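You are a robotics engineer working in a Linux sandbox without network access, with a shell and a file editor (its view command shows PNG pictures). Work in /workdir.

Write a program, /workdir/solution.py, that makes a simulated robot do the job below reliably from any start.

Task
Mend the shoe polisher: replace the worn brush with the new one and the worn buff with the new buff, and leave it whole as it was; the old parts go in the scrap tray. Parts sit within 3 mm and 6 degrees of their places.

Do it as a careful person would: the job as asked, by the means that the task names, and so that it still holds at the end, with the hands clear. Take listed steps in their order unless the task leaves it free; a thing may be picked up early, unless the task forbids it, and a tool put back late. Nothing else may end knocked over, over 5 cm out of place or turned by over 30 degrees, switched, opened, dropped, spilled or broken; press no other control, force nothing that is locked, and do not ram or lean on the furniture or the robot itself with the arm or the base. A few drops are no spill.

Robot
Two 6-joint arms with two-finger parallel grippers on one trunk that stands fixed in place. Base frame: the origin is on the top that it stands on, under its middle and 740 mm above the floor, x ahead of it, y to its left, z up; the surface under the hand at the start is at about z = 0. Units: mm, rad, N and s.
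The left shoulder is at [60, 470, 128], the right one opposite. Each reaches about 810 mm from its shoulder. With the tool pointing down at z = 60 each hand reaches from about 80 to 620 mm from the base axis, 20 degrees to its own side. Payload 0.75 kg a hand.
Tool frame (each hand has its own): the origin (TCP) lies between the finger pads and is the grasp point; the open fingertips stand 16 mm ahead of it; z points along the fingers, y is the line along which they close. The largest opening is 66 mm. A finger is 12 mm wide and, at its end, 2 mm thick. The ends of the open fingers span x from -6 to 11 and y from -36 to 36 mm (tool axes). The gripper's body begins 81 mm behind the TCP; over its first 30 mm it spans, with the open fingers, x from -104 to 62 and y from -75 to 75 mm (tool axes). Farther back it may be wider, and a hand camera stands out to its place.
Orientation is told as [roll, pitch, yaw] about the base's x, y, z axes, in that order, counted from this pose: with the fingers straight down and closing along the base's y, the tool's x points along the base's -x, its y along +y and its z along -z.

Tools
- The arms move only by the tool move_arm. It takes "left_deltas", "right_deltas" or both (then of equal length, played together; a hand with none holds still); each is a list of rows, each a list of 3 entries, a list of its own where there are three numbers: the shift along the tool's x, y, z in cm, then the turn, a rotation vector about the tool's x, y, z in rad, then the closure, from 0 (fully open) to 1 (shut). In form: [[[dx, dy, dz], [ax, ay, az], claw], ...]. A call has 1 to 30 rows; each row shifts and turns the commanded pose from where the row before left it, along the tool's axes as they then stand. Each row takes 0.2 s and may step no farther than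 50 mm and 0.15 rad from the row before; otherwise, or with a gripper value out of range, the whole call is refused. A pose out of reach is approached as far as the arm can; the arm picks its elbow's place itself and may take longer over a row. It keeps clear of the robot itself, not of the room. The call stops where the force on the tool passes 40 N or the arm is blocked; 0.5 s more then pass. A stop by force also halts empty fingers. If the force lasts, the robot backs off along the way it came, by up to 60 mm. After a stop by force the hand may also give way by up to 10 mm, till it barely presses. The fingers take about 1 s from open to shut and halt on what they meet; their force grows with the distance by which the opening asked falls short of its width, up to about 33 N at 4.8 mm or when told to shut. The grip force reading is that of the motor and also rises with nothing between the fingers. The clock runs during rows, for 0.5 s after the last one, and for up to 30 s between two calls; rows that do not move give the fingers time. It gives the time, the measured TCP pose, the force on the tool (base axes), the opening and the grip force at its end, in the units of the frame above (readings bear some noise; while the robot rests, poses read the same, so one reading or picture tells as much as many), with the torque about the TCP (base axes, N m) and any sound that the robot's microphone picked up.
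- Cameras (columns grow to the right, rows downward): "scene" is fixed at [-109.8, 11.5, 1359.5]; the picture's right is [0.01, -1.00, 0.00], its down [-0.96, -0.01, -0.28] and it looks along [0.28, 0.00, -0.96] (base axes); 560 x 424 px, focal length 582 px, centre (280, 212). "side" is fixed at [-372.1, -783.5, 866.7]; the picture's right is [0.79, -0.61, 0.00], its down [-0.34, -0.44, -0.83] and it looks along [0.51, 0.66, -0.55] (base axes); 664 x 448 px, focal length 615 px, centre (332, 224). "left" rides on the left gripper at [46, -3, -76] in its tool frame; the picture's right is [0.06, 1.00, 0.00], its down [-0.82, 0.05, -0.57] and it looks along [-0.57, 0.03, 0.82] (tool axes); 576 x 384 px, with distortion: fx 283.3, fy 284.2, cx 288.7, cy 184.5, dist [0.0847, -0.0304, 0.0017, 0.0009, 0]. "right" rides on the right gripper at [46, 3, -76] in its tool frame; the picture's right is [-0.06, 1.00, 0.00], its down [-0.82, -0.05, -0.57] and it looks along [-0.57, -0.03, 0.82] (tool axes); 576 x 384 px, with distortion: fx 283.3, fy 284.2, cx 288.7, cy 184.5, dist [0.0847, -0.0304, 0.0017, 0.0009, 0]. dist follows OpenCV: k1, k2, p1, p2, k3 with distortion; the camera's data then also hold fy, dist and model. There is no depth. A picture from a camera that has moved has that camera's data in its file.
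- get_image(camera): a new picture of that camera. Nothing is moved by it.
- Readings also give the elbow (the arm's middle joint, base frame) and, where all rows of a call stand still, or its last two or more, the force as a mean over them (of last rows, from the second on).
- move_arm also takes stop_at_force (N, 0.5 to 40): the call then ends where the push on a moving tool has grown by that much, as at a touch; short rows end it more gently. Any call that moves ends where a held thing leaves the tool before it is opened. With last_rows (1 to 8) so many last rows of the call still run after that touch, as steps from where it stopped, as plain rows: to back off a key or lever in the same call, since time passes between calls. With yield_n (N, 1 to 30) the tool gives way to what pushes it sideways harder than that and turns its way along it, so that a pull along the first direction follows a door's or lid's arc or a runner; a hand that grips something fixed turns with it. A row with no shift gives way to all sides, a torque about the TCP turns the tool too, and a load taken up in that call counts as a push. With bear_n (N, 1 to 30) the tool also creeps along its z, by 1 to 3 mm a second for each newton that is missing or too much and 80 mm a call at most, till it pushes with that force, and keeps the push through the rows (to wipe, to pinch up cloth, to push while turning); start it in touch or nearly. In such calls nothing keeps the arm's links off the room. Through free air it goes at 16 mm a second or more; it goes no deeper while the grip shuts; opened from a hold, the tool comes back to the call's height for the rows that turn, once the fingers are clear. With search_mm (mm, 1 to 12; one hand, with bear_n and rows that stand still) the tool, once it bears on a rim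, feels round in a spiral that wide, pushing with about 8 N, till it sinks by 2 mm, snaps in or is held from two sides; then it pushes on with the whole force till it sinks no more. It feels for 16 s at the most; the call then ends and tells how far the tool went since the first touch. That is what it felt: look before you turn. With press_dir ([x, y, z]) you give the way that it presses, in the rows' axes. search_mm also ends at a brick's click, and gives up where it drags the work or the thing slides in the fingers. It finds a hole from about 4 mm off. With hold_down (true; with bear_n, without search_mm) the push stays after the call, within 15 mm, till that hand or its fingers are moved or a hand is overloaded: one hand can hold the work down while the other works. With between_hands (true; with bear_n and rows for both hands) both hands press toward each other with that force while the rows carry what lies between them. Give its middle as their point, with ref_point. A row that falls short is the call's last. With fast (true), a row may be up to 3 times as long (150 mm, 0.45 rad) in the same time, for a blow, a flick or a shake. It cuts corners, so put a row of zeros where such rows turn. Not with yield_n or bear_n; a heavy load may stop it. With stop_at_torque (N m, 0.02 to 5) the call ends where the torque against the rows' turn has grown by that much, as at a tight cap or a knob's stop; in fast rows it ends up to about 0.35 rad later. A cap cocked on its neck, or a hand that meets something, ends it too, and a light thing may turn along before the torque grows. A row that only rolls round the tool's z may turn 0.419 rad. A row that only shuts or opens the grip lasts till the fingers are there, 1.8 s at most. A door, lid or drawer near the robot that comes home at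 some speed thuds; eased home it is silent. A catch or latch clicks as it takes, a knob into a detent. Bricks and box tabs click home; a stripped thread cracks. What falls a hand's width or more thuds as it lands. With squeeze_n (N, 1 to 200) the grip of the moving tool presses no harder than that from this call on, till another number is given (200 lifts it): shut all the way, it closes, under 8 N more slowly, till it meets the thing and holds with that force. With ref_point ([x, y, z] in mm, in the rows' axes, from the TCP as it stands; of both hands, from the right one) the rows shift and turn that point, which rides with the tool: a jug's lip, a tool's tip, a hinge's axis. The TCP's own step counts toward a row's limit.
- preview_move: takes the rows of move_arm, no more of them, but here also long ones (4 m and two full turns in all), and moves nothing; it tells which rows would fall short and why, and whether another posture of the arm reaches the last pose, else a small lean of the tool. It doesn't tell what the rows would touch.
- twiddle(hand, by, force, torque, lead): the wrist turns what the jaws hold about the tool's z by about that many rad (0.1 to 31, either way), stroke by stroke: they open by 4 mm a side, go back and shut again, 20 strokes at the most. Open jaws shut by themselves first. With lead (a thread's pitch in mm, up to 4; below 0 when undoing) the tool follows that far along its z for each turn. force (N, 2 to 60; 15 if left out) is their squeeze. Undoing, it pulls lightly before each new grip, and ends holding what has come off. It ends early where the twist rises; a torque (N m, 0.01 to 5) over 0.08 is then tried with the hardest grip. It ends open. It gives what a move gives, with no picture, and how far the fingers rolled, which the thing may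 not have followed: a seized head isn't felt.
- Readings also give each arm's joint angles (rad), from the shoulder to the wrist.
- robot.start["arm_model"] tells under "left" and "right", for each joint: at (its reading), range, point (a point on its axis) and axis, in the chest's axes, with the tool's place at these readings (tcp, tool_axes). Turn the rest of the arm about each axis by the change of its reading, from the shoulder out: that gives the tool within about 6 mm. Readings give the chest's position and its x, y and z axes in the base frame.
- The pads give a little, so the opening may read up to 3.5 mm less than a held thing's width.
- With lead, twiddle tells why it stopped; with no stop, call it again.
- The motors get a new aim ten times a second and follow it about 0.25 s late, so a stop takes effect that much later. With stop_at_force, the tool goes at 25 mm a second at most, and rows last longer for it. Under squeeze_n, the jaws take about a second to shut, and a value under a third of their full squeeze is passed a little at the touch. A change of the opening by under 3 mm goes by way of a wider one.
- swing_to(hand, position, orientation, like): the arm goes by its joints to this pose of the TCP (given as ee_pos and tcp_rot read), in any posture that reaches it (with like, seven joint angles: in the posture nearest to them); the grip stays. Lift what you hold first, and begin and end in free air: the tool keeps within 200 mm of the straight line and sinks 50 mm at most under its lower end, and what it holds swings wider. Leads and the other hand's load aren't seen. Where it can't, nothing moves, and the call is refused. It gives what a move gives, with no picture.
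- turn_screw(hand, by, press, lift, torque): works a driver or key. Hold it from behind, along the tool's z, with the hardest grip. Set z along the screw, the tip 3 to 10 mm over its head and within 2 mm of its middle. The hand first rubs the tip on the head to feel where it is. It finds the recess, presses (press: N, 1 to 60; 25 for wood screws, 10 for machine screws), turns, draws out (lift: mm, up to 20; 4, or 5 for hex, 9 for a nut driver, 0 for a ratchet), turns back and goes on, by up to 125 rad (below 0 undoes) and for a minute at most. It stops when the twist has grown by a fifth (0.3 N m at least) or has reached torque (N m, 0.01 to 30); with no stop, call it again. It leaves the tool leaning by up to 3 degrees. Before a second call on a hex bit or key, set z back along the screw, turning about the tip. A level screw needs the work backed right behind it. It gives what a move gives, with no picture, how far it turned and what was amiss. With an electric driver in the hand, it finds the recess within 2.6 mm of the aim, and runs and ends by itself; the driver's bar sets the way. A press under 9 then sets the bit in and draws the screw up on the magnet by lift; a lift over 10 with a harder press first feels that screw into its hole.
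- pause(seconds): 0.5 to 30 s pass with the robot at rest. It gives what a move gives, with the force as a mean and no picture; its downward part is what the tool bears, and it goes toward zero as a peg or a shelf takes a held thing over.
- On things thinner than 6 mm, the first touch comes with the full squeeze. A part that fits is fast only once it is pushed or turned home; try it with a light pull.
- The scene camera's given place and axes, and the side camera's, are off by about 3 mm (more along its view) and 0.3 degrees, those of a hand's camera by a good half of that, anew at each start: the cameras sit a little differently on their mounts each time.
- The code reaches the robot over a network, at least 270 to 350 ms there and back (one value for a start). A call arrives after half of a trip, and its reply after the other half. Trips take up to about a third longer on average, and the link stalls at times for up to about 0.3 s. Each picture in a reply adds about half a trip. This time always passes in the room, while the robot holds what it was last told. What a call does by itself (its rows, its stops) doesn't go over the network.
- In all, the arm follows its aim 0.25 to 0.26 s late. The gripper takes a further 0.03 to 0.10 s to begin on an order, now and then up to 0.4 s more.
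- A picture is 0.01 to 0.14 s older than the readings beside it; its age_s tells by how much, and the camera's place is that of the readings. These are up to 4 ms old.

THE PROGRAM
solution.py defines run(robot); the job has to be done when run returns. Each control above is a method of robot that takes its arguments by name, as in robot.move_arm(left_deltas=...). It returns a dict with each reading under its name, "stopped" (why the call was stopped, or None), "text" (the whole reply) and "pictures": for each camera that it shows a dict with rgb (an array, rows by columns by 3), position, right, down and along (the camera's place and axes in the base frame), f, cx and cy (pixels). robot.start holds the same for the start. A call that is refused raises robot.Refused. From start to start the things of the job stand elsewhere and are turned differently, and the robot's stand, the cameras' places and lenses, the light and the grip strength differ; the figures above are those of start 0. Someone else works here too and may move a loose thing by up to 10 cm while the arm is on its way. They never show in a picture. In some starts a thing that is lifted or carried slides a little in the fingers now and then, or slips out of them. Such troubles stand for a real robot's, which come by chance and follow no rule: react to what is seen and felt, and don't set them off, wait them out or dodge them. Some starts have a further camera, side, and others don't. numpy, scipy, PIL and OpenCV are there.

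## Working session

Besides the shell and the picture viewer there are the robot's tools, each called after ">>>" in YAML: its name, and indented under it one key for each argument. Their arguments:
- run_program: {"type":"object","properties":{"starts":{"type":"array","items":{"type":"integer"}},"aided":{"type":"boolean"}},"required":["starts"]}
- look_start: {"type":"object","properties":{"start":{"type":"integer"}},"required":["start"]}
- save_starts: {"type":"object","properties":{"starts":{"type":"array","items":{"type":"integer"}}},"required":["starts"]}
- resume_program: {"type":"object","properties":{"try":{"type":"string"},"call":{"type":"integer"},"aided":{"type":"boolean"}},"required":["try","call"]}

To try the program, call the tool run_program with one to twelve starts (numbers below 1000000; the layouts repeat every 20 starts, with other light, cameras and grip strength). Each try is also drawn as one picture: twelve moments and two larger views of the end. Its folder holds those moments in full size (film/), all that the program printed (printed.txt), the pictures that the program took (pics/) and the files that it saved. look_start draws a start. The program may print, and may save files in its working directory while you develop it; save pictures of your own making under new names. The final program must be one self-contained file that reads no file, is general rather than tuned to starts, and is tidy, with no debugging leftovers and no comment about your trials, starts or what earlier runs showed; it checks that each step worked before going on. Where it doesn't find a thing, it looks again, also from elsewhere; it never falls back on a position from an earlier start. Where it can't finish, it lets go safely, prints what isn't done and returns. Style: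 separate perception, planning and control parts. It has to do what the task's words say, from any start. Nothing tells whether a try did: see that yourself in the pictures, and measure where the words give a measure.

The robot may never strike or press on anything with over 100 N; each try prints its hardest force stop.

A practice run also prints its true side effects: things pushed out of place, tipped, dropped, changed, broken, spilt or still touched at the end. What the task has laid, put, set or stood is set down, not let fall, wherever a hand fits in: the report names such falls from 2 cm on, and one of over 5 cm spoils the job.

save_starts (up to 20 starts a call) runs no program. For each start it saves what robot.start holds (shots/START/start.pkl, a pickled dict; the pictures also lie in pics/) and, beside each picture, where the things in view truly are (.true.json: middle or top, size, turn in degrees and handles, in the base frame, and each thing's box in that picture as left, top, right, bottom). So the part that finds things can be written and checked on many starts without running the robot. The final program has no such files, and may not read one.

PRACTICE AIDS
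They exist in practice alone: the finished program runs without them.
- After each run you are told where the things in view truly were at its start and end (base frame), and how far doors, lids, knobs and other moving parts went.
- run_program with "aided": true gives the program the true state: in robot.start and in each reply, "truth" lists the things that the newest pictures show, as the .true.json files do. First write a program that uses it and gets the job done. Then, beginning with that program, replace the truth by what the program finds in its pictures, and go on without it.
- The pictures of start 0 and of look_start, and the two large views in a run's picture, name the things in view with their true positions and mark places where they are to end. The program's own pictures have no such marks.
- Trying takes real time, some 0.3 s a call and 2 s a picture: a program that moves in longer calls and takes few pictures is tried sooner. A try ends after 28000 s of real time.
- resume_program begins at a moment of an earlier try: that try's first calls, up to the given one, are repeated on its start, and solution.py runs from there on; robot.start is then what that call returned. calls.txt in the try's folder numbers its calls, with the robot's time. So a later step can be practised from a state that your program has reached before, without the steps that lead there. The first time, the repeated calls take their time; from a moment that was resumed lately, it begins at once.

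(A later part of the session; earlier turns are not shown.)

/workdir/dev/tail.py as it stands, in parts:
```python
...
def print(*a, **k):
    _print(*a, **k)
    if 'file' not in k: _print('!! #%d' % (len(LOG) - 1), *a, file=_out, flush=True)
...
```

>>> run_program:
  starts: [412300,57121,689342,230863,974504,146725,803186,325447,561968,98029,717590,444211]
  aided: false

```text
start 412300: the program ran to its end; ended at 711 s after 347 calls; force stops 0; side effects: none; picture: runs/040_start412300/film.png
truly, at the start (base frame, mm): new brush middle [403.0, 325.0, 63.0], turned 5.0 degrees; shaft spacer middle [235.0, 170.0, 95.0], turned 90.0 degrees; new buff middle [274.0, -289.0, 63.0], turned 31.0 degrees; shaft spacer middle [235.0, -120.0, 95.0], turned -90.0 degrees; end cap middle [235.0, 190.0, 95.0], turned 90.0 degrees; end cap middle [235.0, -140.0, 95.0], turned 90.0 degrees; worn brush middle [235.0, 144.0, 95.0], turned 90.0 degrees; worn buff middle [235.0, -94.0, 95.0], turned -90.0 degrees; scrap tray top [405.0, 25.0, 4.0], turned -90.0 degrees; wheel cradle middle [403.0, 325.0, 13.0], turned -85.0 degrees; scrap tray middle [405.0, 25.0, 15.0], turned -90.0 degrees; wheel cradle middle [274.0, -289.0, 13.0], turned -59.0 degrees; leaflet middle [584.0, 25.0, 133.0], turned -90.0 degrees; shoe nozzle middle [301.0, 535.0, 43.0], turned -90.0 degrees; short air tube middle [410.0, 535.0, 45.0], turned -90.0 degrees
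truly, at the end (base frame, mm): new brush middle [235.0, 144.0, 95.0], turned 0.0 degrees; shaft spacer middle [235.0, 169.0, 95.0], turned 0.0 degrees; new buff middle [235.0, -94.0, 95.0], turned -180.0 degrees; shaft spacer middle [235.0, -121.0, 95.0], turned 0.0 degrees; end cap middle [235.0, 190.0, 95.0], turned 180.0 degrees; end cap middle [235.0, -140.0, 95.0], turned 0.0 degrees; worn brush middle [406.0, 103.0, 22.0], turned 90.0 degrees; worn buff middle [406.0, -38.0, 22.0], turned 89.0 degrees; scrap tray top [405.0, 25.0, 4.0], turned -90.0 degrees; shoe nozzle middle [301.0, 535.0, 43.0], turned -90.0 degrees; short air tube middle [410.0, 535.0, 45.0], turned -90.0 degrees; shoe nozzle middle [301.0, 615.0, 43.0], turned -90.0 degrees; long air tube middle [410.0, 615.0, 70.0], turned -90.0 degrees; timer knob middle [195.0, 535.0, 9.0], turned -90.0 degrees; wheel cradle middle [274.0, -289.0, 13.0], turned -59.0 degrees; wheel cradle middle [403.0, 325.0, 13.0], turned -85.0 degrees
Trying again: the brush spacer slipped out of the fingers.
Trying again: the buff spacer slipped out of the fingers.

start 57121: the program ran to its end; ended at 631 s after 306 calls; force stops 0; side effects: none; picture: runs/040_start57121/film.png
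truly, at the start (base frame, mm): new brush middle [387.0, 355.0, 63.0], turned -18.0 degrees; shaft spacer middle [285.0, 170.0, 95.0], turned 90.0 degrees; new buff middle [498.0, -277.0, 63.0], turned -14.0 degrees; shaft spacer middle [285.0, -120.0, 95.0], turned -90.0 degrees; end cap middle [285.0, 190.0, 95.0], turned 90.0 degrees; end cap middle [285.0, -140.0, 95.0], turned 90.0 degrees; worn brush middle [285.0, 144.0, 95.0], turned 90.0 degrees; worn buff middle [285.0, -94.0, 95.0], turned -90.0 degrees; scrap tray top [455.0, 25.0, 4.0], turned -90.0 degrees; wheel cradle middle [387.0, 355.0, 13.0], turned -108.0 degrees; scrap tray middle [455.0, 25.0, 15.0], turned -90.0 degrees; wheel cradle middle [498.0, -277.0, 13.0], turned -104.0 degrees; shoe nozzle middle [351.0, 535.0, 43.0], turned -90.0 degrees; leaflet middle [638.0, 62.0, 133.0], turned -90.0 degrees; timer knob middle [245.0, 535.0, 9.0], turned -90.0 degrees; short air tube middle [460.0, 535.0, 45.0], turned -90.0 degrees
truly, at the end (base frame, mm): new brush middle [285.0, 144.0, 95.0], turned 0.0 degrees; shaft spacer middle [285.0, 169.0, 95.0], turned 180.0 degrees; new buff middle [285.0, -95.0, 95.0], turned -180.0 degrees; shaft spacer middle [285.0, -120.0, 95.0], turned 0.0 degrees; end cap middle [285.0, 190.0, 95.0], turned 0.0 degrees; end cap middle [285.0, -140.0, 95.0], turned 0.0 degrees; worn brush middle [457.0, 94.0, 22.0], turned 91.0 degrees; worn buff middle [459.0, -41.0, 22.0], turned 90.0 degrees; scrap tray top [455.0, 25.0, 4.0], turned -90.0 degrees; shoe nozzle middle [351.0, 535.0, 43.0], turned -90.0 degrees; shoe nozzle middle [351.0, 615.0, 43.0], turned -90.0 degrees; timer knob middle [245.0, 535.0, 9.0], turned -90.0 degrees; wheel cradle middle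 [387.0, 355.0, 13.0], turned -108.0 degrees; short air tube middle [460.0, 535.0, 45.0], turned -90.0 degrees; long air tube middle [460.0, 615.0, 70.0], turned -90.0 degrees; scent cartridge middle [245.0, 615.0, 20.0], turned -90.0 degrees

start 689342: the program ran to its end; ended at 634 s after 292 calls; force stops 0; side effects: none; picture: runs/040_start689342/film.png
truly, at the start (base frame, mm): new brush middle [349.0, 215.0, 63.0], turned -23.0 degrees; shaft spacer middle [235.0, 120.0, 95.0], turned 90.0 degrees; new buff middle [355.0, -244.0, 63.0], turned -13.0 degrees; shaft spacer middle [235.0, -170.0, 95.0], turned -90.0 degrees; end cap middle [235.0, 140.0, 95.0], turned 90.0 degrees; end cap middle [235.0, -190.0, 95.0], turned 90.0 degrees; worn brush middle [235.0, 94.0, 95.0], turned 90.0 degrees; worn buff middle [235.0, -144.0, 95.0], turned -90.0 degrees; scrap tray top [405.0, -25.0, 4.0], turned -90.0 degrees; wheel cradle middle [349.0, 215.0, 13.0], turned -113.0 degrees; wheel cradle middle [355.0, -244.0, 13.0], turned -103.0 degrees; scrap tray middle [405.0, -25.0, 15.0], turned -90.0 degrees; leaflet middle [586.0, -39.0, 133.0], turned -90.0 degrees; shoe nozzle middle [301.0, 485.0, 43.0], turned -90.0 degrees
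truly, at the end (base frame, mm): new brush middle [235.0, 94.0, 95.0], turned -1.0 degrees; shaft spacer middle [235.0, 119.0, 95.0], turned 0.0 degrees; new buff middle [235.0, -144.0, 95.0], turned 180.0 degrees; shaft spacer middle [235.0, -169.0, 95.0], turned 180.0 degrees; end cap middle [235.0, 140.0, 95.0], turned 180.0 degrees; end cap middle [235.0, -190.0, 95.0], turned 0.0 degrees; worn brush middle [406.0, -100.0, 22.0], turned 91.0 degrees; worn buff middle [406.0, 32.0, 22.0], turned 89.0 degrees; scrap tray top [405.0, -25.0, 4.0], turned -90.0 degrees; shoe nozzle middle [301.0, 485.0, 43.0], turned -90.0 degrees; shoe nozzle middle [301.0, 565.0, 43.0], turned -90.0 degrees; short air tube middle [410.0, 485.0, 45.0], turned -90.0 degrees; long air tube middle [410.0, 565.0, 70.0], turned -90.0 degrees; timer knob middle [195.0, 485.0, 9.0], turned -90.0 degrees; scent cartridge middle [195.0, 565.0, 20.0], turned -90.0 degrees; wheel cradle middle [355.0, -244.0, 13.0], turned -103.0 degrees

start 230863: the program ran to its end; ended at 643 s after 294 calls; force stops 0; side effects: none; picture: runs/040_start230863/film.png
truly, at the start (base frame, mm): new brush middle [225.0, 252.0, 63.0], turned 40.0 degrees; shaft spacer middle [235.0, 70.0, 95.0], turned 90.0 degrees; new buff middle [315.0, -390.0, 63.0], turned 37.0 degrees; shaft spacer middle [235.0, -220.0, 95.0], turned -90.0 degrees; end cap middle [235.0, 90.0, 95.0], turned 90.0 degrees; end cap middle [235.0, -240.0, 95.0], turned 90.0 degrees; worn brush middle [235.0, 44.0, 95.0], turned 90.0 degrees; worn buff middle [235.0, -194.0, 95.0], turned -90.0 degrees; scrap tray top [405.0, -75.0, 4.0], turned -90.0 degrees; shoe nozzle middle [301.0, 435.0, 43.0], turned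 -90.0 degrees; shoe nozzle middle [301.0, 515.0, 43.0], turned -90.0 degrees; long air tube middle [410.0, 515.0, 70.0], turned -90.0 degrees; short air tube middle [410.0, 435.0, 45.0], turned -90.0 degrees; scent cartridge middle [195.0, 515.0, 20.0], turned -90.0 degrees; timer knob middle [195.0, 435.0, 9.0], turned -90.0 degrees; wheel cradle middle [315.0, -390.0, 13.0], turned -53.0 degrees
truly, at the end (base frame, mm): new brush middle [235.0, 44.0, 95.0], turned 0.0 degrees; shaft spacer middle [235.0, 69.0, 95.0], turned 0.0 degrees; new buff middle [235.0, -194.0, 95.0], turned 180.0 degrees; shaft spacer middle [235.0, -219.0, 95.0], turned 0.0 degrees; end cap middle [235.0, 90.0, 95.0], turned 180.0 degrees; end cap middle [235.0, -240.0, 95.0], turned 180.0 degrees; worn brush middle [406.0, -7.0, 22.0], turned 90.0 degrees; worn buff middle [408.0, -148.0, 22.0], turned 90.0 degrees; scrap tray top [405.0, -75.0, 4.0], turned -90.0 degrees; shoe nozzle middle [301.0, 435.0, 43.0], turned -90.0 degrees; shoe nozzle middle [301.0, 515.0, 43.0], turned -90.0 degrees; long air tube middle [410.0, 515.0, 70.0], turned -90.0 degrees; short air tube middle [410.0, 435.0, 45.0], turned -90.0 degrees; wheel cradle middle [315.0, -390.0, 13.0], turned -53.0 degrees; scent cartridge middle [195.0, 515.0, 20.0], turned -90.0 degrees; timer knob middle [195.0, 435.0, 9.0], turned -90.0 degrees

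start 974504: the program ran to its end; ended at 657 s after 318 calls; force stops 0; side effects: none; picture: runs/040_start974504/film.png
truly, at the start (base frame, mm): new brush middle [397.0, 231.0, 63.0], turned 32.0 degrees; shaft spacer middle [235.0, 170.0, 95.0], turned 90.0 degrees; new buff middle [287.0, -319.0, 63.0], turned 7.0 degrees; shaft spacer middle [235.0, -120.0, 95.0], turned -90.0 degrees; end cap middle [235.0, 190.0, 95.0], turned 90.0 degrees; end cap middle [235.0, -140.0, 95.0], turned 90.0 degrees; worn brush middle [235.0, 144.0, 95.0], turned 90.0 degrees; worn buff middle [235.0, -94.0, 95.0], turned -90.0 degrees; scrap tray top [378.0, -55.0, 4.0], turned -99.0 degrees; scrap tray middle [378.0, -55.0, 15.0], turned -99.0 degrees; wheel cradle middle [397.0, 231.0, 13.0], turned -58.0 degrees; wheel cradle middle [287.0, -319.0, 13.0], turned -83.0 degrees; leaflet middle [586.0, 27.0, 133.0], turned -90.0 degrees
truly, at the end (base frame, mm): new brush middle [235.0, 144.0, 95.0], turned 0.0 degrees; shaft spacer middle [235.0, 169.0, 95.0], turned 0.0 degrees; new buff middle [235.0, -94.0, 95.0], turned 0.0 degrees; shaft spacer middle [235.0, -119.0, 95.0], turned 0.0 degrees; end cap middle [235.0, 190.0, 95.0], turned 180.0 degrees; end cap middle [235.0, -140.0, 95.0], turned 0.0 degrees; worn brush middle [388.0, 9.0, 22.0], turned 81.0 degrees; worn buff middle [367.0, -133.0, 22.0], turned 102.0 degrees; scrap tray top [378.0, -55.0, 4.0], turned -99.0 degrees; shoe nozzle middle [301.0, 535.0, 43.0], turned -90.0 degrees; short air tube middle [410.0, 535.0, 45.0], turned -90.0 degrees; shoe nozzle middle [301.0, 615.0, 43.0], turned -90.0 degrees; wheel cradle middle [287.0, -319.0, 13.0], turned -83.0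 degrees; long air tube middle [410.0, 615.0, 70.0], turned -90.0 degrees; timer knob middle [195.0, 535.0, 9.0], turned -90.0 degrees; scent cartridge middle [195.0, 615.0, 20.0], turned -90.0 degrees

start 146725: the program ran to its end; ended at 627 s after 286 calls; force stops 0; side effects: none; picture: runs/040_start146725/film.png
truly, at the start (base frame, mm): new brush middle [279.0, 282.0, 63.0], turned -38.0 degrees; shaft spacer middle [235.0, 170.0, 95.0], turned 90.0 degrees; new buff middle [286.0, -353.0, 63.0], turned -20.0 degrees; shaft spacer middle [235.0, -120.0, 95.0], turned -90.0 degrees; end cap middle [235.0, 190.0, 95.0], turned 90.0 degrees; end cap middle [235.0, -140.0, 95.0], turned 90.0 degrees; worn brush middle [235.0, 144.0, 95.0], turned 90.0 degrees; worn buff middle [235.0, -94.0, 95.0], turned -90.0 degrees; scrap tray top [405.0, 25.0, 4.0], turned -90.0 degrees; scrap tray middle [405.0, 25.0, 15.0], turned -90.0 degrees; wheel cradle middle [279.0, 282.0, 13.0], turned -128.0 degrees; leaflet middle [584.0, 25.0, 133.0], turned -90.0 degrees; wheel cradle middle [286.0, -353.0, 13.0], turned -110.0 degrees
truly, at the end (base frame, mm): new brush middle [235.0, 144.0, 95.0], turned 0.0 degrees; shaft spacer middle [235.0, 169.0, 95.0], turned 180.0 degrees; new buff middle [235.0, -94.0, 95.0], turned 2.0 degrees; shaft spacer middle [235.0, -119.0, 95.0], turned 0.0 degrees; end cap middle [235.0, 190.0, 95.0], turned 180.0 degrees; end cap middle [235.0, -140.0, 95.0], turned 0.0 degrees; worn brush middle [405.0, 94.0, 22.0], turned 92.0 degrees; worn buff middle [408.0, -42.0, 22.0], turned 90.0 degrees; scrap tray top [405.0, 25.0, 4.0], turned -90.0 degrees; shoe nozzle middle [301.0, 535.0, 43.0], turned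 -90.0 degrees; wheel cradle middle [286.0, -353.0, 13.0], turned -110.0 degrees; short air tube middle [410.0, 535.0, 45.0], turned -90.0 degrees; shoe nozzle middle [301.0, 615.0, 43.0], turned -90.0 degrees; long air tube middle [410.0, 615.0, 70.0], turned -90.0 degrees; timer knob middle [195.0, 535.0, 9.0], turned -90.0 degrees; wheel cradle middle [279.0, 282.0, 13.0], turned -128.0 degrees

start 803186: the program ran to its end; ended at 639 s after 285 calls; force stops 0; side effects: none; picture: runs/040_start803186/film.png
truly, at the start (base frame, mm): new brush middle [360.0, 341.0, 63.0], turned 1.0 degrees; shaft spacer middle [285.0, 120.0, 95.0], turned 90.0 degrees; new buff middle [425.0, -354.0, 63.0], turned 29.0 degrees; shaft spacer middle [285.0, -170.0, 95.0], turned -90.0 degrees; end cap middle [285.0, 140.0, 95.0], turned 90.0 degrees; end cap middle [285.0, -190.0, 95.0], turned 90.0 degrees; worn brush middle [285.0, 94.0, 95.0], turned 90.0 degrees; worn buff middle [285.0, -144.0, 95.0], turned -90.0 degrees; scrap tray top [439.0, -125.0, 4.0], turned -86.0 degrees; scrap tray middle [439.0, -125.0, 15.0], turned -86.0 degrees; wheel cradle middle [425.0, -354.0, 13.0], turned -61.0 degrees; wheel cradle middle [360.0, 341.0, 13.0], turned -89.0 degrees; leaflet middle [637.0, -38.0, 133.0], turned -91.0 degrees
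truly, at the end (base frame, mm): new brush middle [285.0, 94.0, 95.0], turned 0.0 degrees; shaft spacer middle [285.0, 119.0, 95.0], turned 180.0 degrees; new buff middle [285.0, -144.0, 95.0], turned 0.0 degrees; shaft spacer middle [285.0, -169.0, 95.0], turned 0.0 degrees; end cap middle [285.0, 140.0, 95.0], turned 180.0 degrees; end cap middle [285.0, -190.0, 95.0], turned -180.0 degrees; worn brush middle [436.0, -57.0, 22.0], turned 95.0 degrees; worn buff middle [444.0, -196.0, 22.0], turned -84.0 degrees; scrap tray top [439.0, -125.0, 4.0], turned -86.0 degrees; shoe nozzle middle [351.0, 485.0, 43.0], turned -90.0 degrees; shoe nozzle middle [351.0, 565.0, 43.0], turned -90.0 degrees; timer knob middle [245.0, 485.0, 9.0], turned -90.0 degrees; short air tube middle [460.0, 485.0, 45.0], turned -90.0 degrees; long air tube middle [460.0, 565.0, 70.0], turned -90.0 degrees; scent cartridge middle [245.0, 565.0, 20.0], turned -90.0 degrees; wheel cradle middle [360.0, 341.0, 13.0], turned -89.0 degrees

start 325447: the program ran to its end; ended at 680 s after 314 calls; force stops 0; side effects: none; picture: runs/040_start325447/film.png
truly, at the start (base frame, mm): new brush middle [316.0, 270.0, 63.0], turned -30.0 degrees; shaft spacer middle [285.0, 170.0, 95.0], turned 90.0 degrees; new buff middle [338.0, -319.0, 63.0], turned 21.0 degrees; shaft spacer middle [285.0, -120.0, 95.0], turned -90.0 degrees; end cap middle [285.0, 190.0, 95.0], turned 90.0 degrees; end cap middle [285.0, -140.0, 95.0], turned 90.0 degrees; worn brush middle [285.0, 144.0, 95.0], turned 90.0 degrees; worn buff middle [285.0, -94.0, 95.0], turned -90.0 degrees; scrap tray top [428.0, -59.0, 4.0], turned 83.0 degrees; wheel cradle middle [316.0, 270.0, 13.0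], turned -120.0 degrees; scrap tray middle [428.0, -59.0, 15.0], turned 83.0 degrees; wheel cradle middle [338.0, -319.0, 13.0], turned -69.0 degrees; leaflet middle [634.0, 25.0, 133.0], turned -90.0 degrees; shoe nozzle middle [351.0, 535.0, 43.0], turned -90.0 degrees
truly, at the end (base frame, mm): new brush middle [285.0, 144.0, 95.0], turned 0.0 degrees; shaft spacer middle [285.0, 169.0, 95.0], turned 180.0 degrees; new buff middle [285.0, -94.0, 95.0], turned 180.0 degrees; shaft spacer middle [285.0, -119.0, 95.0], turned 0.0 degrees; end cap middle [285.0, 190.0, 95.0], turned 180.0 degrees; end cap middle [285.0, -140.0, 95.0], turned 180.0 degrees; worn brush middle [437.0, 11.0, 22.0], turned 84.0 degrees; worn buff middle [420.0, -134.0, 22.0], turned 105.0 degrees; scrap tray top [428.0, -59.0, 4.0], turned 83.0 degrees; shoe nozzle middle [351.0, 535.0, 43.0], turned -90.0 degrees; timer knob middle [245.0, 535.0, 9.0], turned -90.0 degrees; shoe nozzle middle [351.0, 615.0, 43.0], turned -90.0 degrees; wheel cradle middle [338.0, -319.0, 13.0], turned -69.0 degrees; short air tube middle [460.0, 535.0, 45.0], turned -90.0 degrees; wheel cradle middle [316.0, 286.0, 13.0], turned -120.0 degrees; scent cartridge middle [245.0, 615.0, 20.0], turned -90.0 degrees
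Trying again: the buff spacer slipped out of the fingers.

start 561968: the program ran to its end; ended at 626 s after 295 calls; force stops 0; side effects: none; picture: runs/040_start561968/film.png
truly, at the start (base frame, mm): new brush middle [280.0, 312.0, 63.0], turned 39.0 degrees; shaft spacer middle [235.0, 170.0, 95.0], turned 90.0 degrees; new buff middle [401.0, -284.0, 63.0], turned -27.0 degrees; shaft spacer middle [235.0, -120.0, 95.0], turned -90.0 degrees; end cap middle [235.0, 190.0, 95.0], turned 90.0 degrees; end cap middle [235.0, -140.0, 95.0], turned 90.0 degrees; worn brush middle [235.0, 144.0, 95.0], turned 90.0 degrees; worn buff middle [235.0, -94.0, 95.0], turned -90.0 degrees; scrap tray top [405.0, 25.0, 4.0], turned -90.0 degrees; wheel cradle middle [280.0, 312.0, 13.0], turned -51.0 degrees; scrap tray middle [405.0, 25.0, 15.0], turned -90.0 degrees; leaflet middle [588.0, 30.0, 133.0], turned -91.0 degrees; wheel cradle middle [401.0, -284.0, 13.0], turned -117.0 degrees; shoe nozzle middle [301.0, 535.0, 43.0], turned -90.0 degrees
truly, at the end (base frame, mm): new brush middle [235.0, 144.0, 95.0], turned 0.0 degrees; shaft spacer middle [235.0, 170.0, 95.0], turned 180.0 degrees; new buff middle [235.0, -94.0, 95.0], turned 180.0 degrees; shaft spacer middle [235.0, -119.0, 95.0], turned 0.0 degrees; end cap middle [235.0, 190.0, 95.0], turned 180.0 degrees; end cap middle [235.0, -140.0, 95.0], turned 0.0 degrees; worn brush middle [407.0, 94.0, 22.0], turned 90.0 degrees; worn buff middle [404.0, -42.0, 22.0], turned 89.0 degrees; scrap tray top [405.0, 25.0, 4.0], turned -90.0 degrees; shoe nozzle middle [301.0, 535.0, 43.0], turned -90.0 degrees; short air tube middle [410.0, 535.0, 45.0], turned -90.0 degrees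; shoe nozzle middle [301.0, 615.0, 43.0], turned -90.0 degrees; long air tube middle [410.0, 615.0, 70.0], turned -90.0 degrees; wheel cradle middle [280.0, 312.0, 13.0], turned -51.0 degrees; timer knob middle [195.0, 535.0, 9.0], turned -90.0 degrees; scent cartridge middle [195.0, 615.0, 20.0], turned -90.0 degrees

start 98029: the program ran to its end; ended at 611 s after 285 calls; force stops 0; side effects: none; picture: runs/040_start98029/film.png
truly, at the start (base frame, mm): new brush middle [384.0, 216.0, 63.0], turned -26.0 degrees; shaft spacer middle [285.0, 20.0, 95.0], turned 90.0 degrees; new buff middle [480.0, -425.0, 63.0], turned -22.0 degrees; shaft spacer middle [285.0, -270.0, 95.0], turned -90.0 degrees; end cap middle [285.0, 40.0, 95.0], turned 90.0 degrees; end cap middle [285.0, -290.0, 95.0], turned 90.0 degrees; worn brush middle [285.0, -6.0, 95.0], turned 90.0 degrees; worn buff middle [285.0, -244.0, 95.0], turned -90.0 degrees; scrap tray top [455.0, -125.0, 4.0], turned -90.0 degrees; wheel cradle middle [384.0, 216.0, 13.0], turned -116.0 degrees; scrap tray middle [455.0, -125.0, 15.0], turned -90.0 degrees; wheel cradle middle [480.0, -425.0, 13.0], turned -112.0 degrees; shoe nozzle middle [351.0, 385.0, 43.0], turned -90.0 degrees; timer knob middle [245.0, 385.0, 9.0], turned -90.0 degrees; leaflet middle [634.0, -125.0, 133.0], turned -90.0 degrees; short air tube middle [460.0, 385.0, 45.0], turned -90.0 degrees
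truly, at the end (base frame, mm): new brush middle [285.0, -6.0, 95.0], turned 180.0 degrees; shaft spacer middle [285.0, 19.0, 95.0], turned 0.0 degrees; new buff middle [285.0, -244.0, 95.0], turned -180.0 degrees; shaft spacer middle [285.0, -270.0, 95.0], turned 178.0 degrees; end cap middle [285.0, 40.0, 95.0], turned 180.0 degrees; end cap middle [285.0, -290.0, 95.0], turned 0.0 degrees; worn brush middle [456.0, -61.0, 22.0], turned 74.0 degrees; worn buff middle [454.0, -192.0, 22.0], turned 89.0 degrees; scrap tray top [455.0, -125.0, 4.0], turned -90.0 degrees; shoe nozzle middle [351.0, 465.0, 43.0], turned -90.0 degrees; shoe nozzle middle [351.0, 385.0, 43.0], turned -90.0 degrees; scent cartridge middle [245.0, 465.0, 20.0], turned -90.0 degrees; long air tube middle [460.0, 465.0, 70.0], turned -90.0 degrees; timer knob middle [245.0, 385.0, 9.0], turned -90.0 degrees; short air tube middle [460.0, 385.0, 45.0], turned -90.0 degrees; wheel cradle middle [480.0, -425.0, 13.0], turned -112.0 degrees

start 717590: the program ran to its end; ended at 675 s after 301 calls; force stops 0; side effects: none; picture: runs/040_start717590/film.png
truly, at the start (base frame, mm): new brush middle [324.0, 235.0, 63.0], turned -3.0 degrees; shaft spacer middle [285.0, 20.0, 95.0], turned 90.0 degrees; new buff middle [351.0, -415.0, 63.0], turned 34.0 degrees; shaft spacer middle [285.0, -270.0, 95.0], turned -90.0 degrees; end cap middle [285.0, 40.0, 95.0], turned 90.0 degrees; end cap middle [285.0, -290.0, 95.0], turned 90.0 degrees; worn brush middle [285.0, -6.0, 95.0], turned 90.0 degrees; worn buff middle [285.0, -244.0, 95.0], turned -90.0 degrees; scrap tray top [339.0, 28.0, 4.0], turned -19.0 degrees; long air tube middle [460.0, 465.0, 70.0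], turned -90.0 degrees; shoe nozzle middle [351.0, 465.0, 43.0], turned -90.0 degrees; shoe nozzle middle [351.0, 385.0, 43.0], turned -90.0 degrees; short air tube middle [460.0, 385.0, 45.0], turned -90.0 degrees; scent cartridge middle [245.0, 465.0, 20.0], turned -90.0 degrees; timer knob middle [245.0, 385.0, 9.0], turned -90.0 degrees; shoe dryer base middle [350.0, 695.0, 38.0], turned -90.0 degrees
truly, at the end (base frame, mm): new brush middle [285.0, -6.0, 95.0], turned 0.0 degrees; shaft spacer middle [285.0, 19.0, 95.0], turned 0.0 degrees; new buff middle [285.0, -244.0, 95.0], turned 0.0 degrees; shaft spacer middle [285.0, -269.0, 95.0], turned 180.0 degrees; end cap middle [285.0, 40.0, 95.0], turned 180.0 degrees; end cap middle [285.0, -290.0, 95.0], turned 0.0 degrees; worn brush middle [264.0, 53.0, 22.0], turned 155.0 degrees; worn buff middle [398.0, 8.0, 22.0], turned 117.0 degrees; scrap tray top [339.0, 28.0, 4.0], turned -19.0 degrees; shoe nozzle middle [351.0, 465.0, 43.0], turned -90.0 degrees; shoe nozzle middle [351.0, 385.0, 43.0], turned -90.0 degrees; scent cartridge middle [245.0, 465.0, 20.0], turned -90.0 degrees; long air tube middle [460.0, 465.0, 70.0], turned -90.0 degrees; wheel cradle middle [351.0, -415.0, 13.0], turned -56.0 degrees; timer knob middle [245.0, 385.0, 9.0], turned -90.0 degrees; short air tube middle [460.0, 385.0, 45.0], turned -90.0 degrees

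start 444211: the program ran to its end; ended at 797 s after 384 calls; force stops 0; side effects: none; picture: runs/040_start444211/film.png
truly, at the start (base frame, mm): new brush middle [191.0, 312.0, 63.0], turned -34.0 degrees; shaft spacer middle [185.0, 170.0, 95.0], turned 90.0 degrees; new buff middle [215.0, -196.0, 63.0], turned -1.0 degrees; shaft spacer middle [185.0, -120.0, 95.0], turned -90.0 degrees; end cap middle [185.0, 190.0, 95.0], turned 90.0 degrees; end cap middle [185.0, -140.0, 95.0], turned 90.0 degrees; worn brush middle [185.0, 144.0, 95.0], turned 90.0 degrees; worn buff middle [185.0, -94.0, 95.0], turned -90.0 degrees; scrap tray top [329.0, 73.0, 4.0], turned 82.0 degrees; wheel cradle middle [191.0, 312.0, 13.0], turned -124.0 degrees; shoe nozzle middle [251.0, 535.0, 43.0], turned -90.0 degrees; short air tube middle [360.0, 535.0, 45.0], turned -90.0 degrees; leaflet middle [541.0, 103.0, 133.0], turned -90.0 degrees; scrap tray middle [329.0, 73.0, 15.0], turned 82.0 degrees; long air tube middle [360.0, 615.0, 70.0], turned -90.0 degrees; wheel cradle middle [215.0, -196.0, 13.0], turned -91.0 degrees
truly, at the end (base frame, mm): new brush middle [185.0, 144.0, 95.0], turned 0.0 degrees; shaft spacer middle [185.0, 169.0, 95.0], turned -180.0 degrees; new buff middle [185.0, -94.0, 95.0], turned 0.0 degrees; shaft spacer middle [185.0, -119.0, 95.0], turned 179.0 degrees; end cap middle [185.0, 190.0, 95.0], turned 0.0 degrees; end cap middle [185.0, -140.0, 95.0], turned 0.0 degrees; worn brush middle [341.0, 135.0, 22.0], turned 82.0 degrees; worn buff middle [320.0, -14.0, 22.0], turned 104.0 degrees; scrap tray top [331.0, 72.0, 4.0], turned 81.0 degrees; shoe nozzle middle [251.0, 535.0, 43.0], turned -90.0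 degrees; short air tube middle [360.0, 535.0, 45.0], turned -90.0 degrees; long air tube middle [360.0, 615.0, 70.0], turned -90.0 degrees; shoe nozzle middle [251.0, 615.0, 43.0], turned -90.0 degrees; wheel cradle middle [191.0, 313.0, 13.0], turned -124.0 degrees; timer knob middle [145.0, 535.0, 9.0], turned -90.0 degrees; scent cartridge middle [145.0, 615.0, 20.0], turned -90.0 degrees
Trying again: the brush cap is not in its place.
Trying again: the brush cap was hemmed in.
Trying again: the brush cap was hemmed in.
```

View /workdir/runs/040_start444211/film.png

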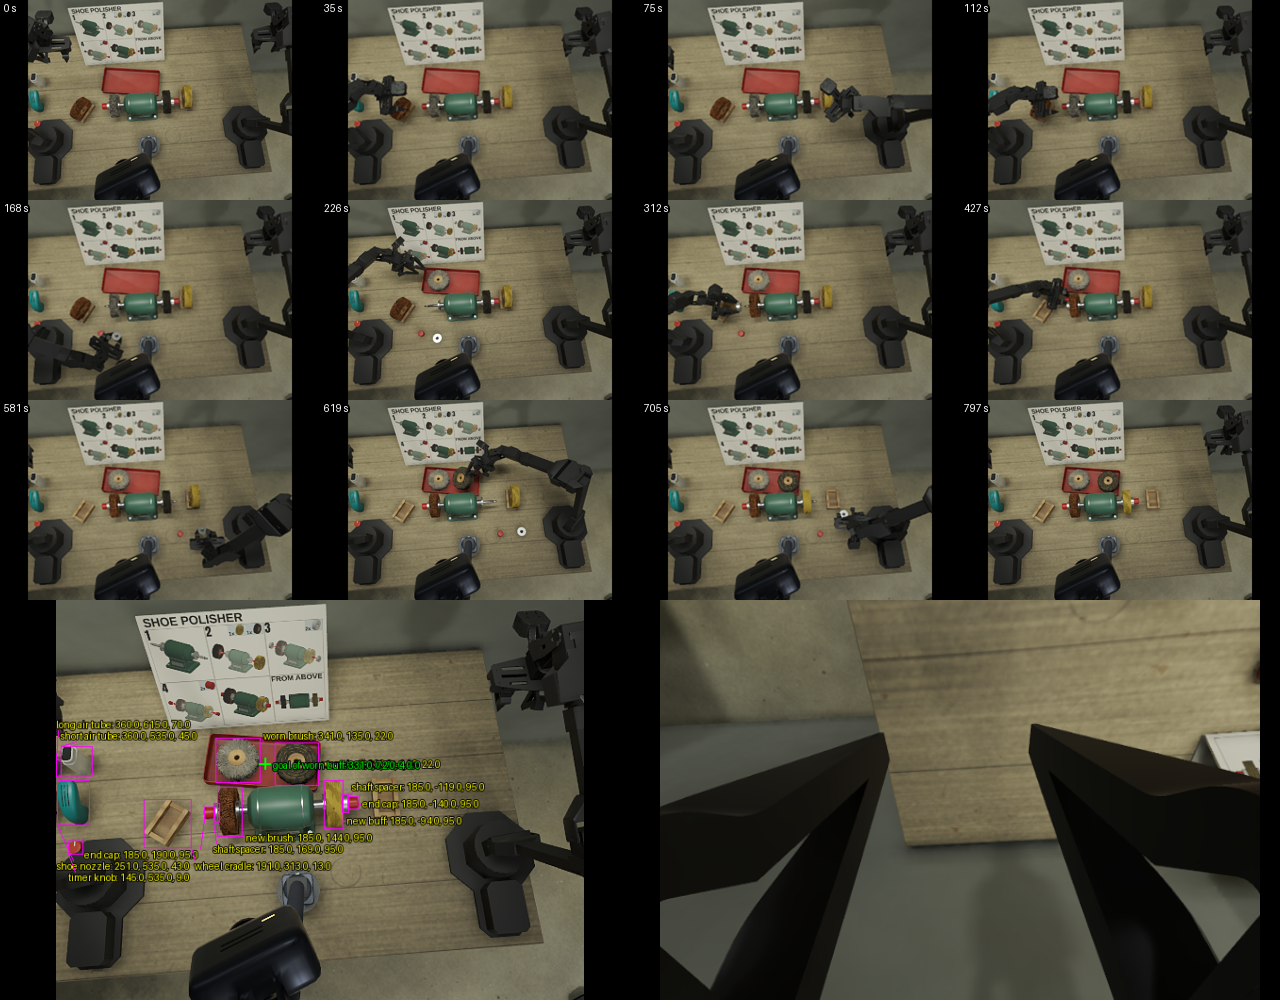

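```bash
cd /workdir; cat src/*.py | cmp - solution.py && echo "solution.py == src"; ls runs/040_start444211 runs/040_start444211/pics | tr '\n' ' '; echo; cat runs/040_start444211/printed.txt; sed -n 105,215p runs/040_start444211/calls.txt | cut -c1-170
```

```text
solution.py == src
runs/040_start444211: calls.txt film film.png pics printed.txt solution.py  runs/040_start444211/pics: 000_left.json 000_left.png 000_right.json 000_right.png 000_scene.json 000_scene.png 000_side.json 000_side.png 003_scene.json 003_scene.png 006_left.json 006_left.png 008_left.json 008_left.png 011_left.json 011_left.png 013_left.json 013_left.png 016_left.json 016_left.png 019_left.json 019_left.png 022_left.json 022_left.png 024_left.json 024_left.png 027_left.json 027_left.png 032_right.json 032_right.png 034_right.json 034_right.png 037_right.json 037_right.png 040_right.json 040_right.png 042_right.json 042_right.png 045_right.json 045_right.png 048_right.json 048_right.png 050_right.json 050_right.png 053_right.json 053_right.png 059_scene.json 059_scene.png 062_left.json 062_left.png 074_left.json 074_left.png 080_left.json 080_left.png 084_left.json 084_left.png 095_left.json 095_left.png 100_left.json 100_left.png 101_scene.json 101_scene.png 115_scene.json 115_scene.png 121_left.json 121_left.png 122_scene.json 122_scene.png 126_left.json 126_left.png 137_right.json 137_right.png 148_left.json 148_left.png 154_left.json 154_left.png 165_left.json 165_left.png 174_left.json 174_left.png 180_left.json 180_left.png 191_left.json 191_left.png 199_left.json 199_left.png 216_left.json 216_left.png 219_left.json 219_left.png 221_left.json 221_left.png 223_left.json 223_left.png 226_left.json 226_left.png 229_left.json 229_left.png 242_left.json 242_left.png 254_left.json 254_left.png 263_left.json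 263_left.png 273_left.json 273_left.png 275_scene.json 275_scene.png 278_right.json 278_right.png 290_right.json 290_right.png 300_right.json 300_right.png 306_right.json 306_right.png 309_right.json 309_right.png 317_right.json 317_right.png 323_right.json 323_right.png 324_scene.json 324_scene.png 336_scene.json 336_scene.png 343_right.json 343_right.png 344_scene.json 344_scene.png 348_right.json 348_right.png 356_left.json 356_left.png 367_right.json 367_right.png 371_right.json 371_right.png 373_right.json 373_right.png 375_right.json 375_right.png 379_right.json 379_right.png 391_right.json 391_right.png 401_right.json 401_right.png 405_right.json 405_right.png 414_right.json 414_right.png 430_right.json 430_right.png 
Trying again: the brush cap is not in its place.
Trying again: the brush cap was hemmed in.
Trying again: the brush cap was hemmed in.
105 243.9 s move_arm
106 244.9 s move_arm
107 246.5 s move_arm
108 248.1 s move_arm
109 251.9 s move_arm
110 252.2 s get_image
111 253.5 s move_arm
112 255.3 s move_arm
113 256.5 s move_arm
114 258.7 s move_arm
115 265.9 s move_arm
116 266.9 s move_arm
117 269.3 s move_arm
118 270.7 s move_arm
119 272.1 s move_arm
120 272.4 s get_image
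121 278.7 s move_arm
122 280.1 s move_arm
123 287.3 s move_arm
124 290.9 s move_arm
125 291.2 s get_image
126 293.2 s move_arm
127 295.9 s move_arm
128 297.3 s move_arm
129 298.3 s move_arm
130 300.6 s move_arm
131 302.1 s move_arm
132 310.4 s move_arm
133 312.5 s move_arm
134 312.8 s get_image
135 314.4 s move_arm
136 316.4 s move_arm
137 317.9 s move_arm
138 319.0 s move_arm
139 320.0 s move_arm
140 322.3 s move_arm
141 323.7 s move_arm
142 325.1 s move_arm
143 325.5 s get_image
144 327.2 s move_arm
145 329.0 s move_arm
146 336.0 s move_arm
147 338.6 s move_arm
148 339.2 s get_image
149 340.8 s move_arm
150 343.3 s move_arm
151 344.7 s move_arm
152 345.8 s move_arm
153 346.8 s move_arm
154 348.4 s move_arm
155 349.8 s move_arm
156 357.8 s move_arm
157 360.0 s move_arm
158 360.3 s get_image
159 361.8 s move_arm
160 363.2 s move_arm
161 364.2 s move_arm
162 365.3 s move_arm
163 367.2 s move_arm
164 368.8 s move_arm
165 369.1 s get_image
166 371.1 s move_arm
167 372.1 s move_arm
168 373.3 s move_arm
169 374.4 s move_arm
170 375.4 s move_arm
171 376.4 s move_arm
172 378.4 s move_arm
173 379.4 s move_arm
174 380.4 s move_arm
175 381.5 s move_arm
176 382.6 s move_arm
177 383.6 s move_arm
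178 384.6 s move_arm
179 386.2 s move_arm
180 387.6 s move_arm
181 388.0 s get_image
182 389.7 s move_arm
183 392.8 s move_arm
184 393.1 s get_image
185 394.8 s move_arm
186 395.1 s get_image
187 398.0 s move_arm
188 398.4 s get_image
189 405.2 s move_arm
190 405.4 s get_image
191 415.2 s move_arm
192 417.6 s move_arm
193 417.9 s get_image
194 419.7 s move_arm
195 422.4 s move_arm
196 423.9 s move_arm
197 424.9 s move_arm
198 425.9 s move_arm
199 427.3 s move_arm
200 430.1 s move_arm
201 431.4 s move_arm
202 432.9 s move_arm
203 434.5 s move_arm
204 437.5 s move_arm
205 437.8 s get_image
206 439.4 s move_arm
207 442.1 s move_arm
208 443.5 s move_arm
209 444.9 s move_arm
210 450.6 s move_arm
211 452.0 s move_arm
212 453.4 s move_arm
213 455.0 s move_arm
214 462.1 s move_arm
215 463.2 s move_arm
```

```bash
cd /workdir && python3 - <<'EOF'
from PIL import Image, ImageDraw
ns=['180','191','199','216','219','223','229','242','263']
W,H=576,384
m=Image.new('RGB',(W*3,H*3))
for i,n in enumerate(ns):
    im=Image.open(f'runs/040_start444211/pics/{n}_left.png').convert('RGB').resize((W,H)); ImageDraw.Draw(im).text((5,5),n,fill=(255,255,0)); m.paste(im,((i%3)*W,(i//3)*H))
m.save('v/c444.png')
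EOF
cat runs/040_start444211/pics/199_left.json | head -40; cat dev/replay.py
```

```text
{"position": [184.5, 315.9, 96.7], "right": [0.9579, 0.1062, -0.2668], "down": [0.2536, 0.1229, 0.9595], "along": [0.1347, -0.9867, 0.0908], "f": 283.3, "cx": 288.7, "cy": 184.5, "fy": 284.2, "dist": [0.0847, -0.0304, 0.0017, 0.0009, 0], "model": "radial", "age_s": 0.035}exec(open('/workdir/dev/vt.py').read())
class Stop(BaseException): pass
class Replay:
    Refused=type('Refused',(Exception,),{})
    def __init__(s,run,upto=None):
        s.L=pickle.load(open(f'/workdir/runs/{run}/log.pkl','rb')); s.start=s.L[0][2]; s.i=0; s.upto=upto or len(s.L)-1
    def __getattr__(s,n):
        def f(**kw):
            if s.i>=s.upto: raise Stop()
            s.i+=1; m,k,r=s.L[s.i]
            if m!=n: print('diverged at',s.i,m,n); raise Stop()
            return r
        return f
def replay(run,upto=None):
    r=Replay(run,upto); job=Job(r)
    try: job.do()
    except Stop: pass
    except (Failure,Mishap) as e: print('ended',e)
    return job,r
```

View /workdir/v/c444.png

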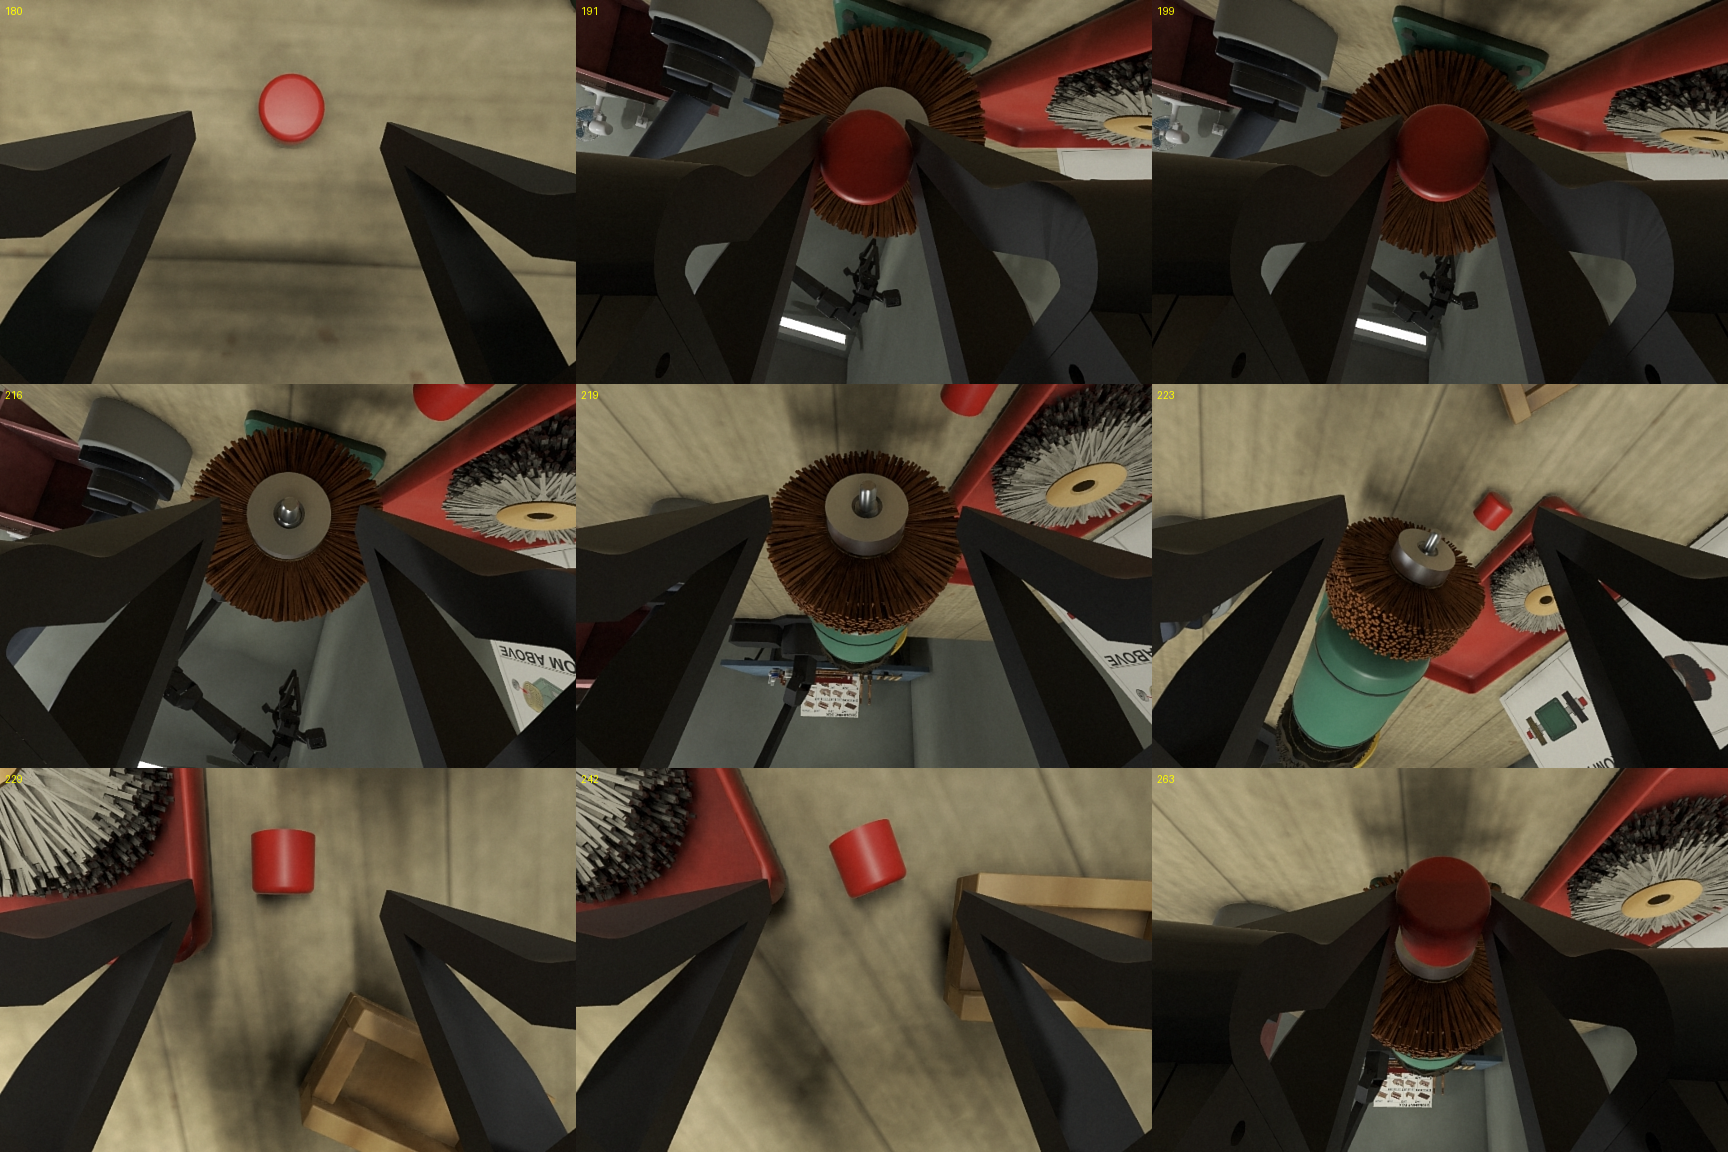

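```bash
cd /workdir && cp solution.py /tmp/final040.py && cat > solution.py <<'EOF'
def run(robot):
    s = robot.start
    print({k: s[k] for k in ("time", "left_ee_pos", "left_contact_force", "left_grip_width", "left_gripper_force", "stopped", "heard") if k in s})
    for cam in ("left", "side"):
        r = robot.get_image(camera=cam)
        print(cam, [(t["name"], t.get("centre"), t.get("tilt"), t.get("yaw")) for t in r.get("truth") or [] if "cap" in t["name"]])
EOF
python3 - <<'EOF'
import glob,re,collections
c=collections.Counter(); odd=[]
for f in sorted(glob.glob('/workdir/runs/*/trace.txt')):
    t=open(f).read()
    for m in re.finditer(r'mount \w+ cap\n(.*?)(?=\n#\d+ (?:mount|park|make_way|scrap)|\nreal|\Z)',t,re.S):
        b=m.group(1)
        if 'pushed True' in b:
            k=('snap' in b,'not in its place' in b,b.count('pushed False')); c[k]+=1
            if k!=(True,False,0): odd.append((f[14:-10],k))
print(c); print(odd)
EOF
```

```text
Counter({(True, False, 0): 90, (True, False, 1): 4, (True, False, 5): 1, (True, True, 0): 1, (False, False, 3): 1, (True, False, 4): 1})
[('014_start1', (True, False, 5)), ('015_start11', (True, True, 0)), ('015_start18', (True, False, 1)), ('016_start13', (False, False, 3)), ('016_start4', (True, False, 1)), ('017_start31', (True, False, 1)), ('021_start7', (True, False, 4)), ('027_start9', (True, False, 1))]
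```

>>> resume_program:
  try: "040_start444211"
  call: 163
  aided: true

```text
start 444211: the program ran to its end; ended at 368 s after 2 calls; force stops 0; side effects: polisher cap left is still touched; picture: runs/041_start444211/film.png
truly, at the start (base frame, mm): new brush middle [191.0, 312.0, 63.0], turned -34.0 degrees; shaft spacer middle [185.0, 170.0, 95.0], turned 90.0 degrees; new buff middle [215.0, -196.0, 63.0], turned -1.0 degrees; shaft spacer middle [185.0, -120.0, 95.0], turned -90.0 degrees; end cap middle [185.0, 190.0, 95.0], turned 90.0 degrees; end cap middle [185.0, -140.0, 95.0], turned 90.0 degrees; worn brush middle [185.0, 144.0, 95.0], turned 90.0 degrees; worn buff middle [185.0, -94.0, 95.0], turned -90.0 degrees; scrap tray top [329.0, 73.0, 4.0], turned 82.0 degrees; wheel cradle middle [191.0, 312.0, 13.0], turned -124.0 degrees; shoe nozzle middle [251.0, 535.0, 43.0], turned -90.0 degrees; short air tube middle [360.0, 535.0, 45.0], turned -90.0 degrees; leaflet middle [541.0, 103.0, 133.0], turned -90.0 degrees; scrap tray middle [329.0, 73.0, 15.0], turned 82.0 degrees; long air tube middle [360.0, 615.0, 70.0], turned -90.0 degrees; wheel cradle middle [215.0, -196.0, 13.0], turned -91.0 degrees
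truly, at the end (base frame, mm): new brush middle [185.0, 144.0, 95.0], turned 0.0 degrees; shaft spacer middle [185.0, 169.0, 95.0], turned -180.0 degrees; new buff middle [215.0, -196.0, 63.0], turned -1.0 degrees; shaft spacer middle [185.0, -120.0, 95.0], turned -90.0 degrees; end cap middle [185.0, 201.0, 93.0], turned 36.0 degrees; end cap middle [185.0, -140.0, 95.0], turned 90.0 degrees; worn brush middle [337.0, 136.0, 22.0], turned 83.0 degrees; worn buff middle [185.0, -94.0, 95.0], turned -90.0 degrees; scrap tray top [329.0, 73.0, 4.0], turned 82.0 degrees; wheel cradle middle [191.0, 312.0, 13.0], turned -124.0 degrees; scrap tray middle [329.0, 73.0, 15.0], turned 82.0 degrees; shoe nozzle middle [251.0, 535.0, 43.0], turned -90.0 degrees; timer knob middle [145.0, 535.0, 9.0], turned -90.0 degrees; leaflet middle [541.0, 103.0, 133.0], turned -90.0 degrees; short air tube middle [360.0, 535.0, 45.0], turned -90.0 degrees; wheel cradle middle [215.0, -196.0, 13.0], turned -91.0 degrees
{'time': 367.2, 'left_ee_pos': [194.4, 207.8, 96.7], 'left_contact_force': [0.6, -0.7, -2.9], 'left_grip_width': 27.0, 'left_gripper_force': 27.2, 'stopped': "stopped in row 5 (left hand): the force on the tool changed by as much as was asked; the commanded pose now lies on the row's line, as far along as the tool got"}
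left [('end cap', [185.0, 202.0, 93.0], 99, 36.0), ('end cap', [185.0, -140.0, 95.0], 90, 90.0)]
side [('end cap', [185.0, 201.0, 93.0], 99, 36.0), ('end cap', [185.0, -140.0, 95.0], 90, 90.0)]
```

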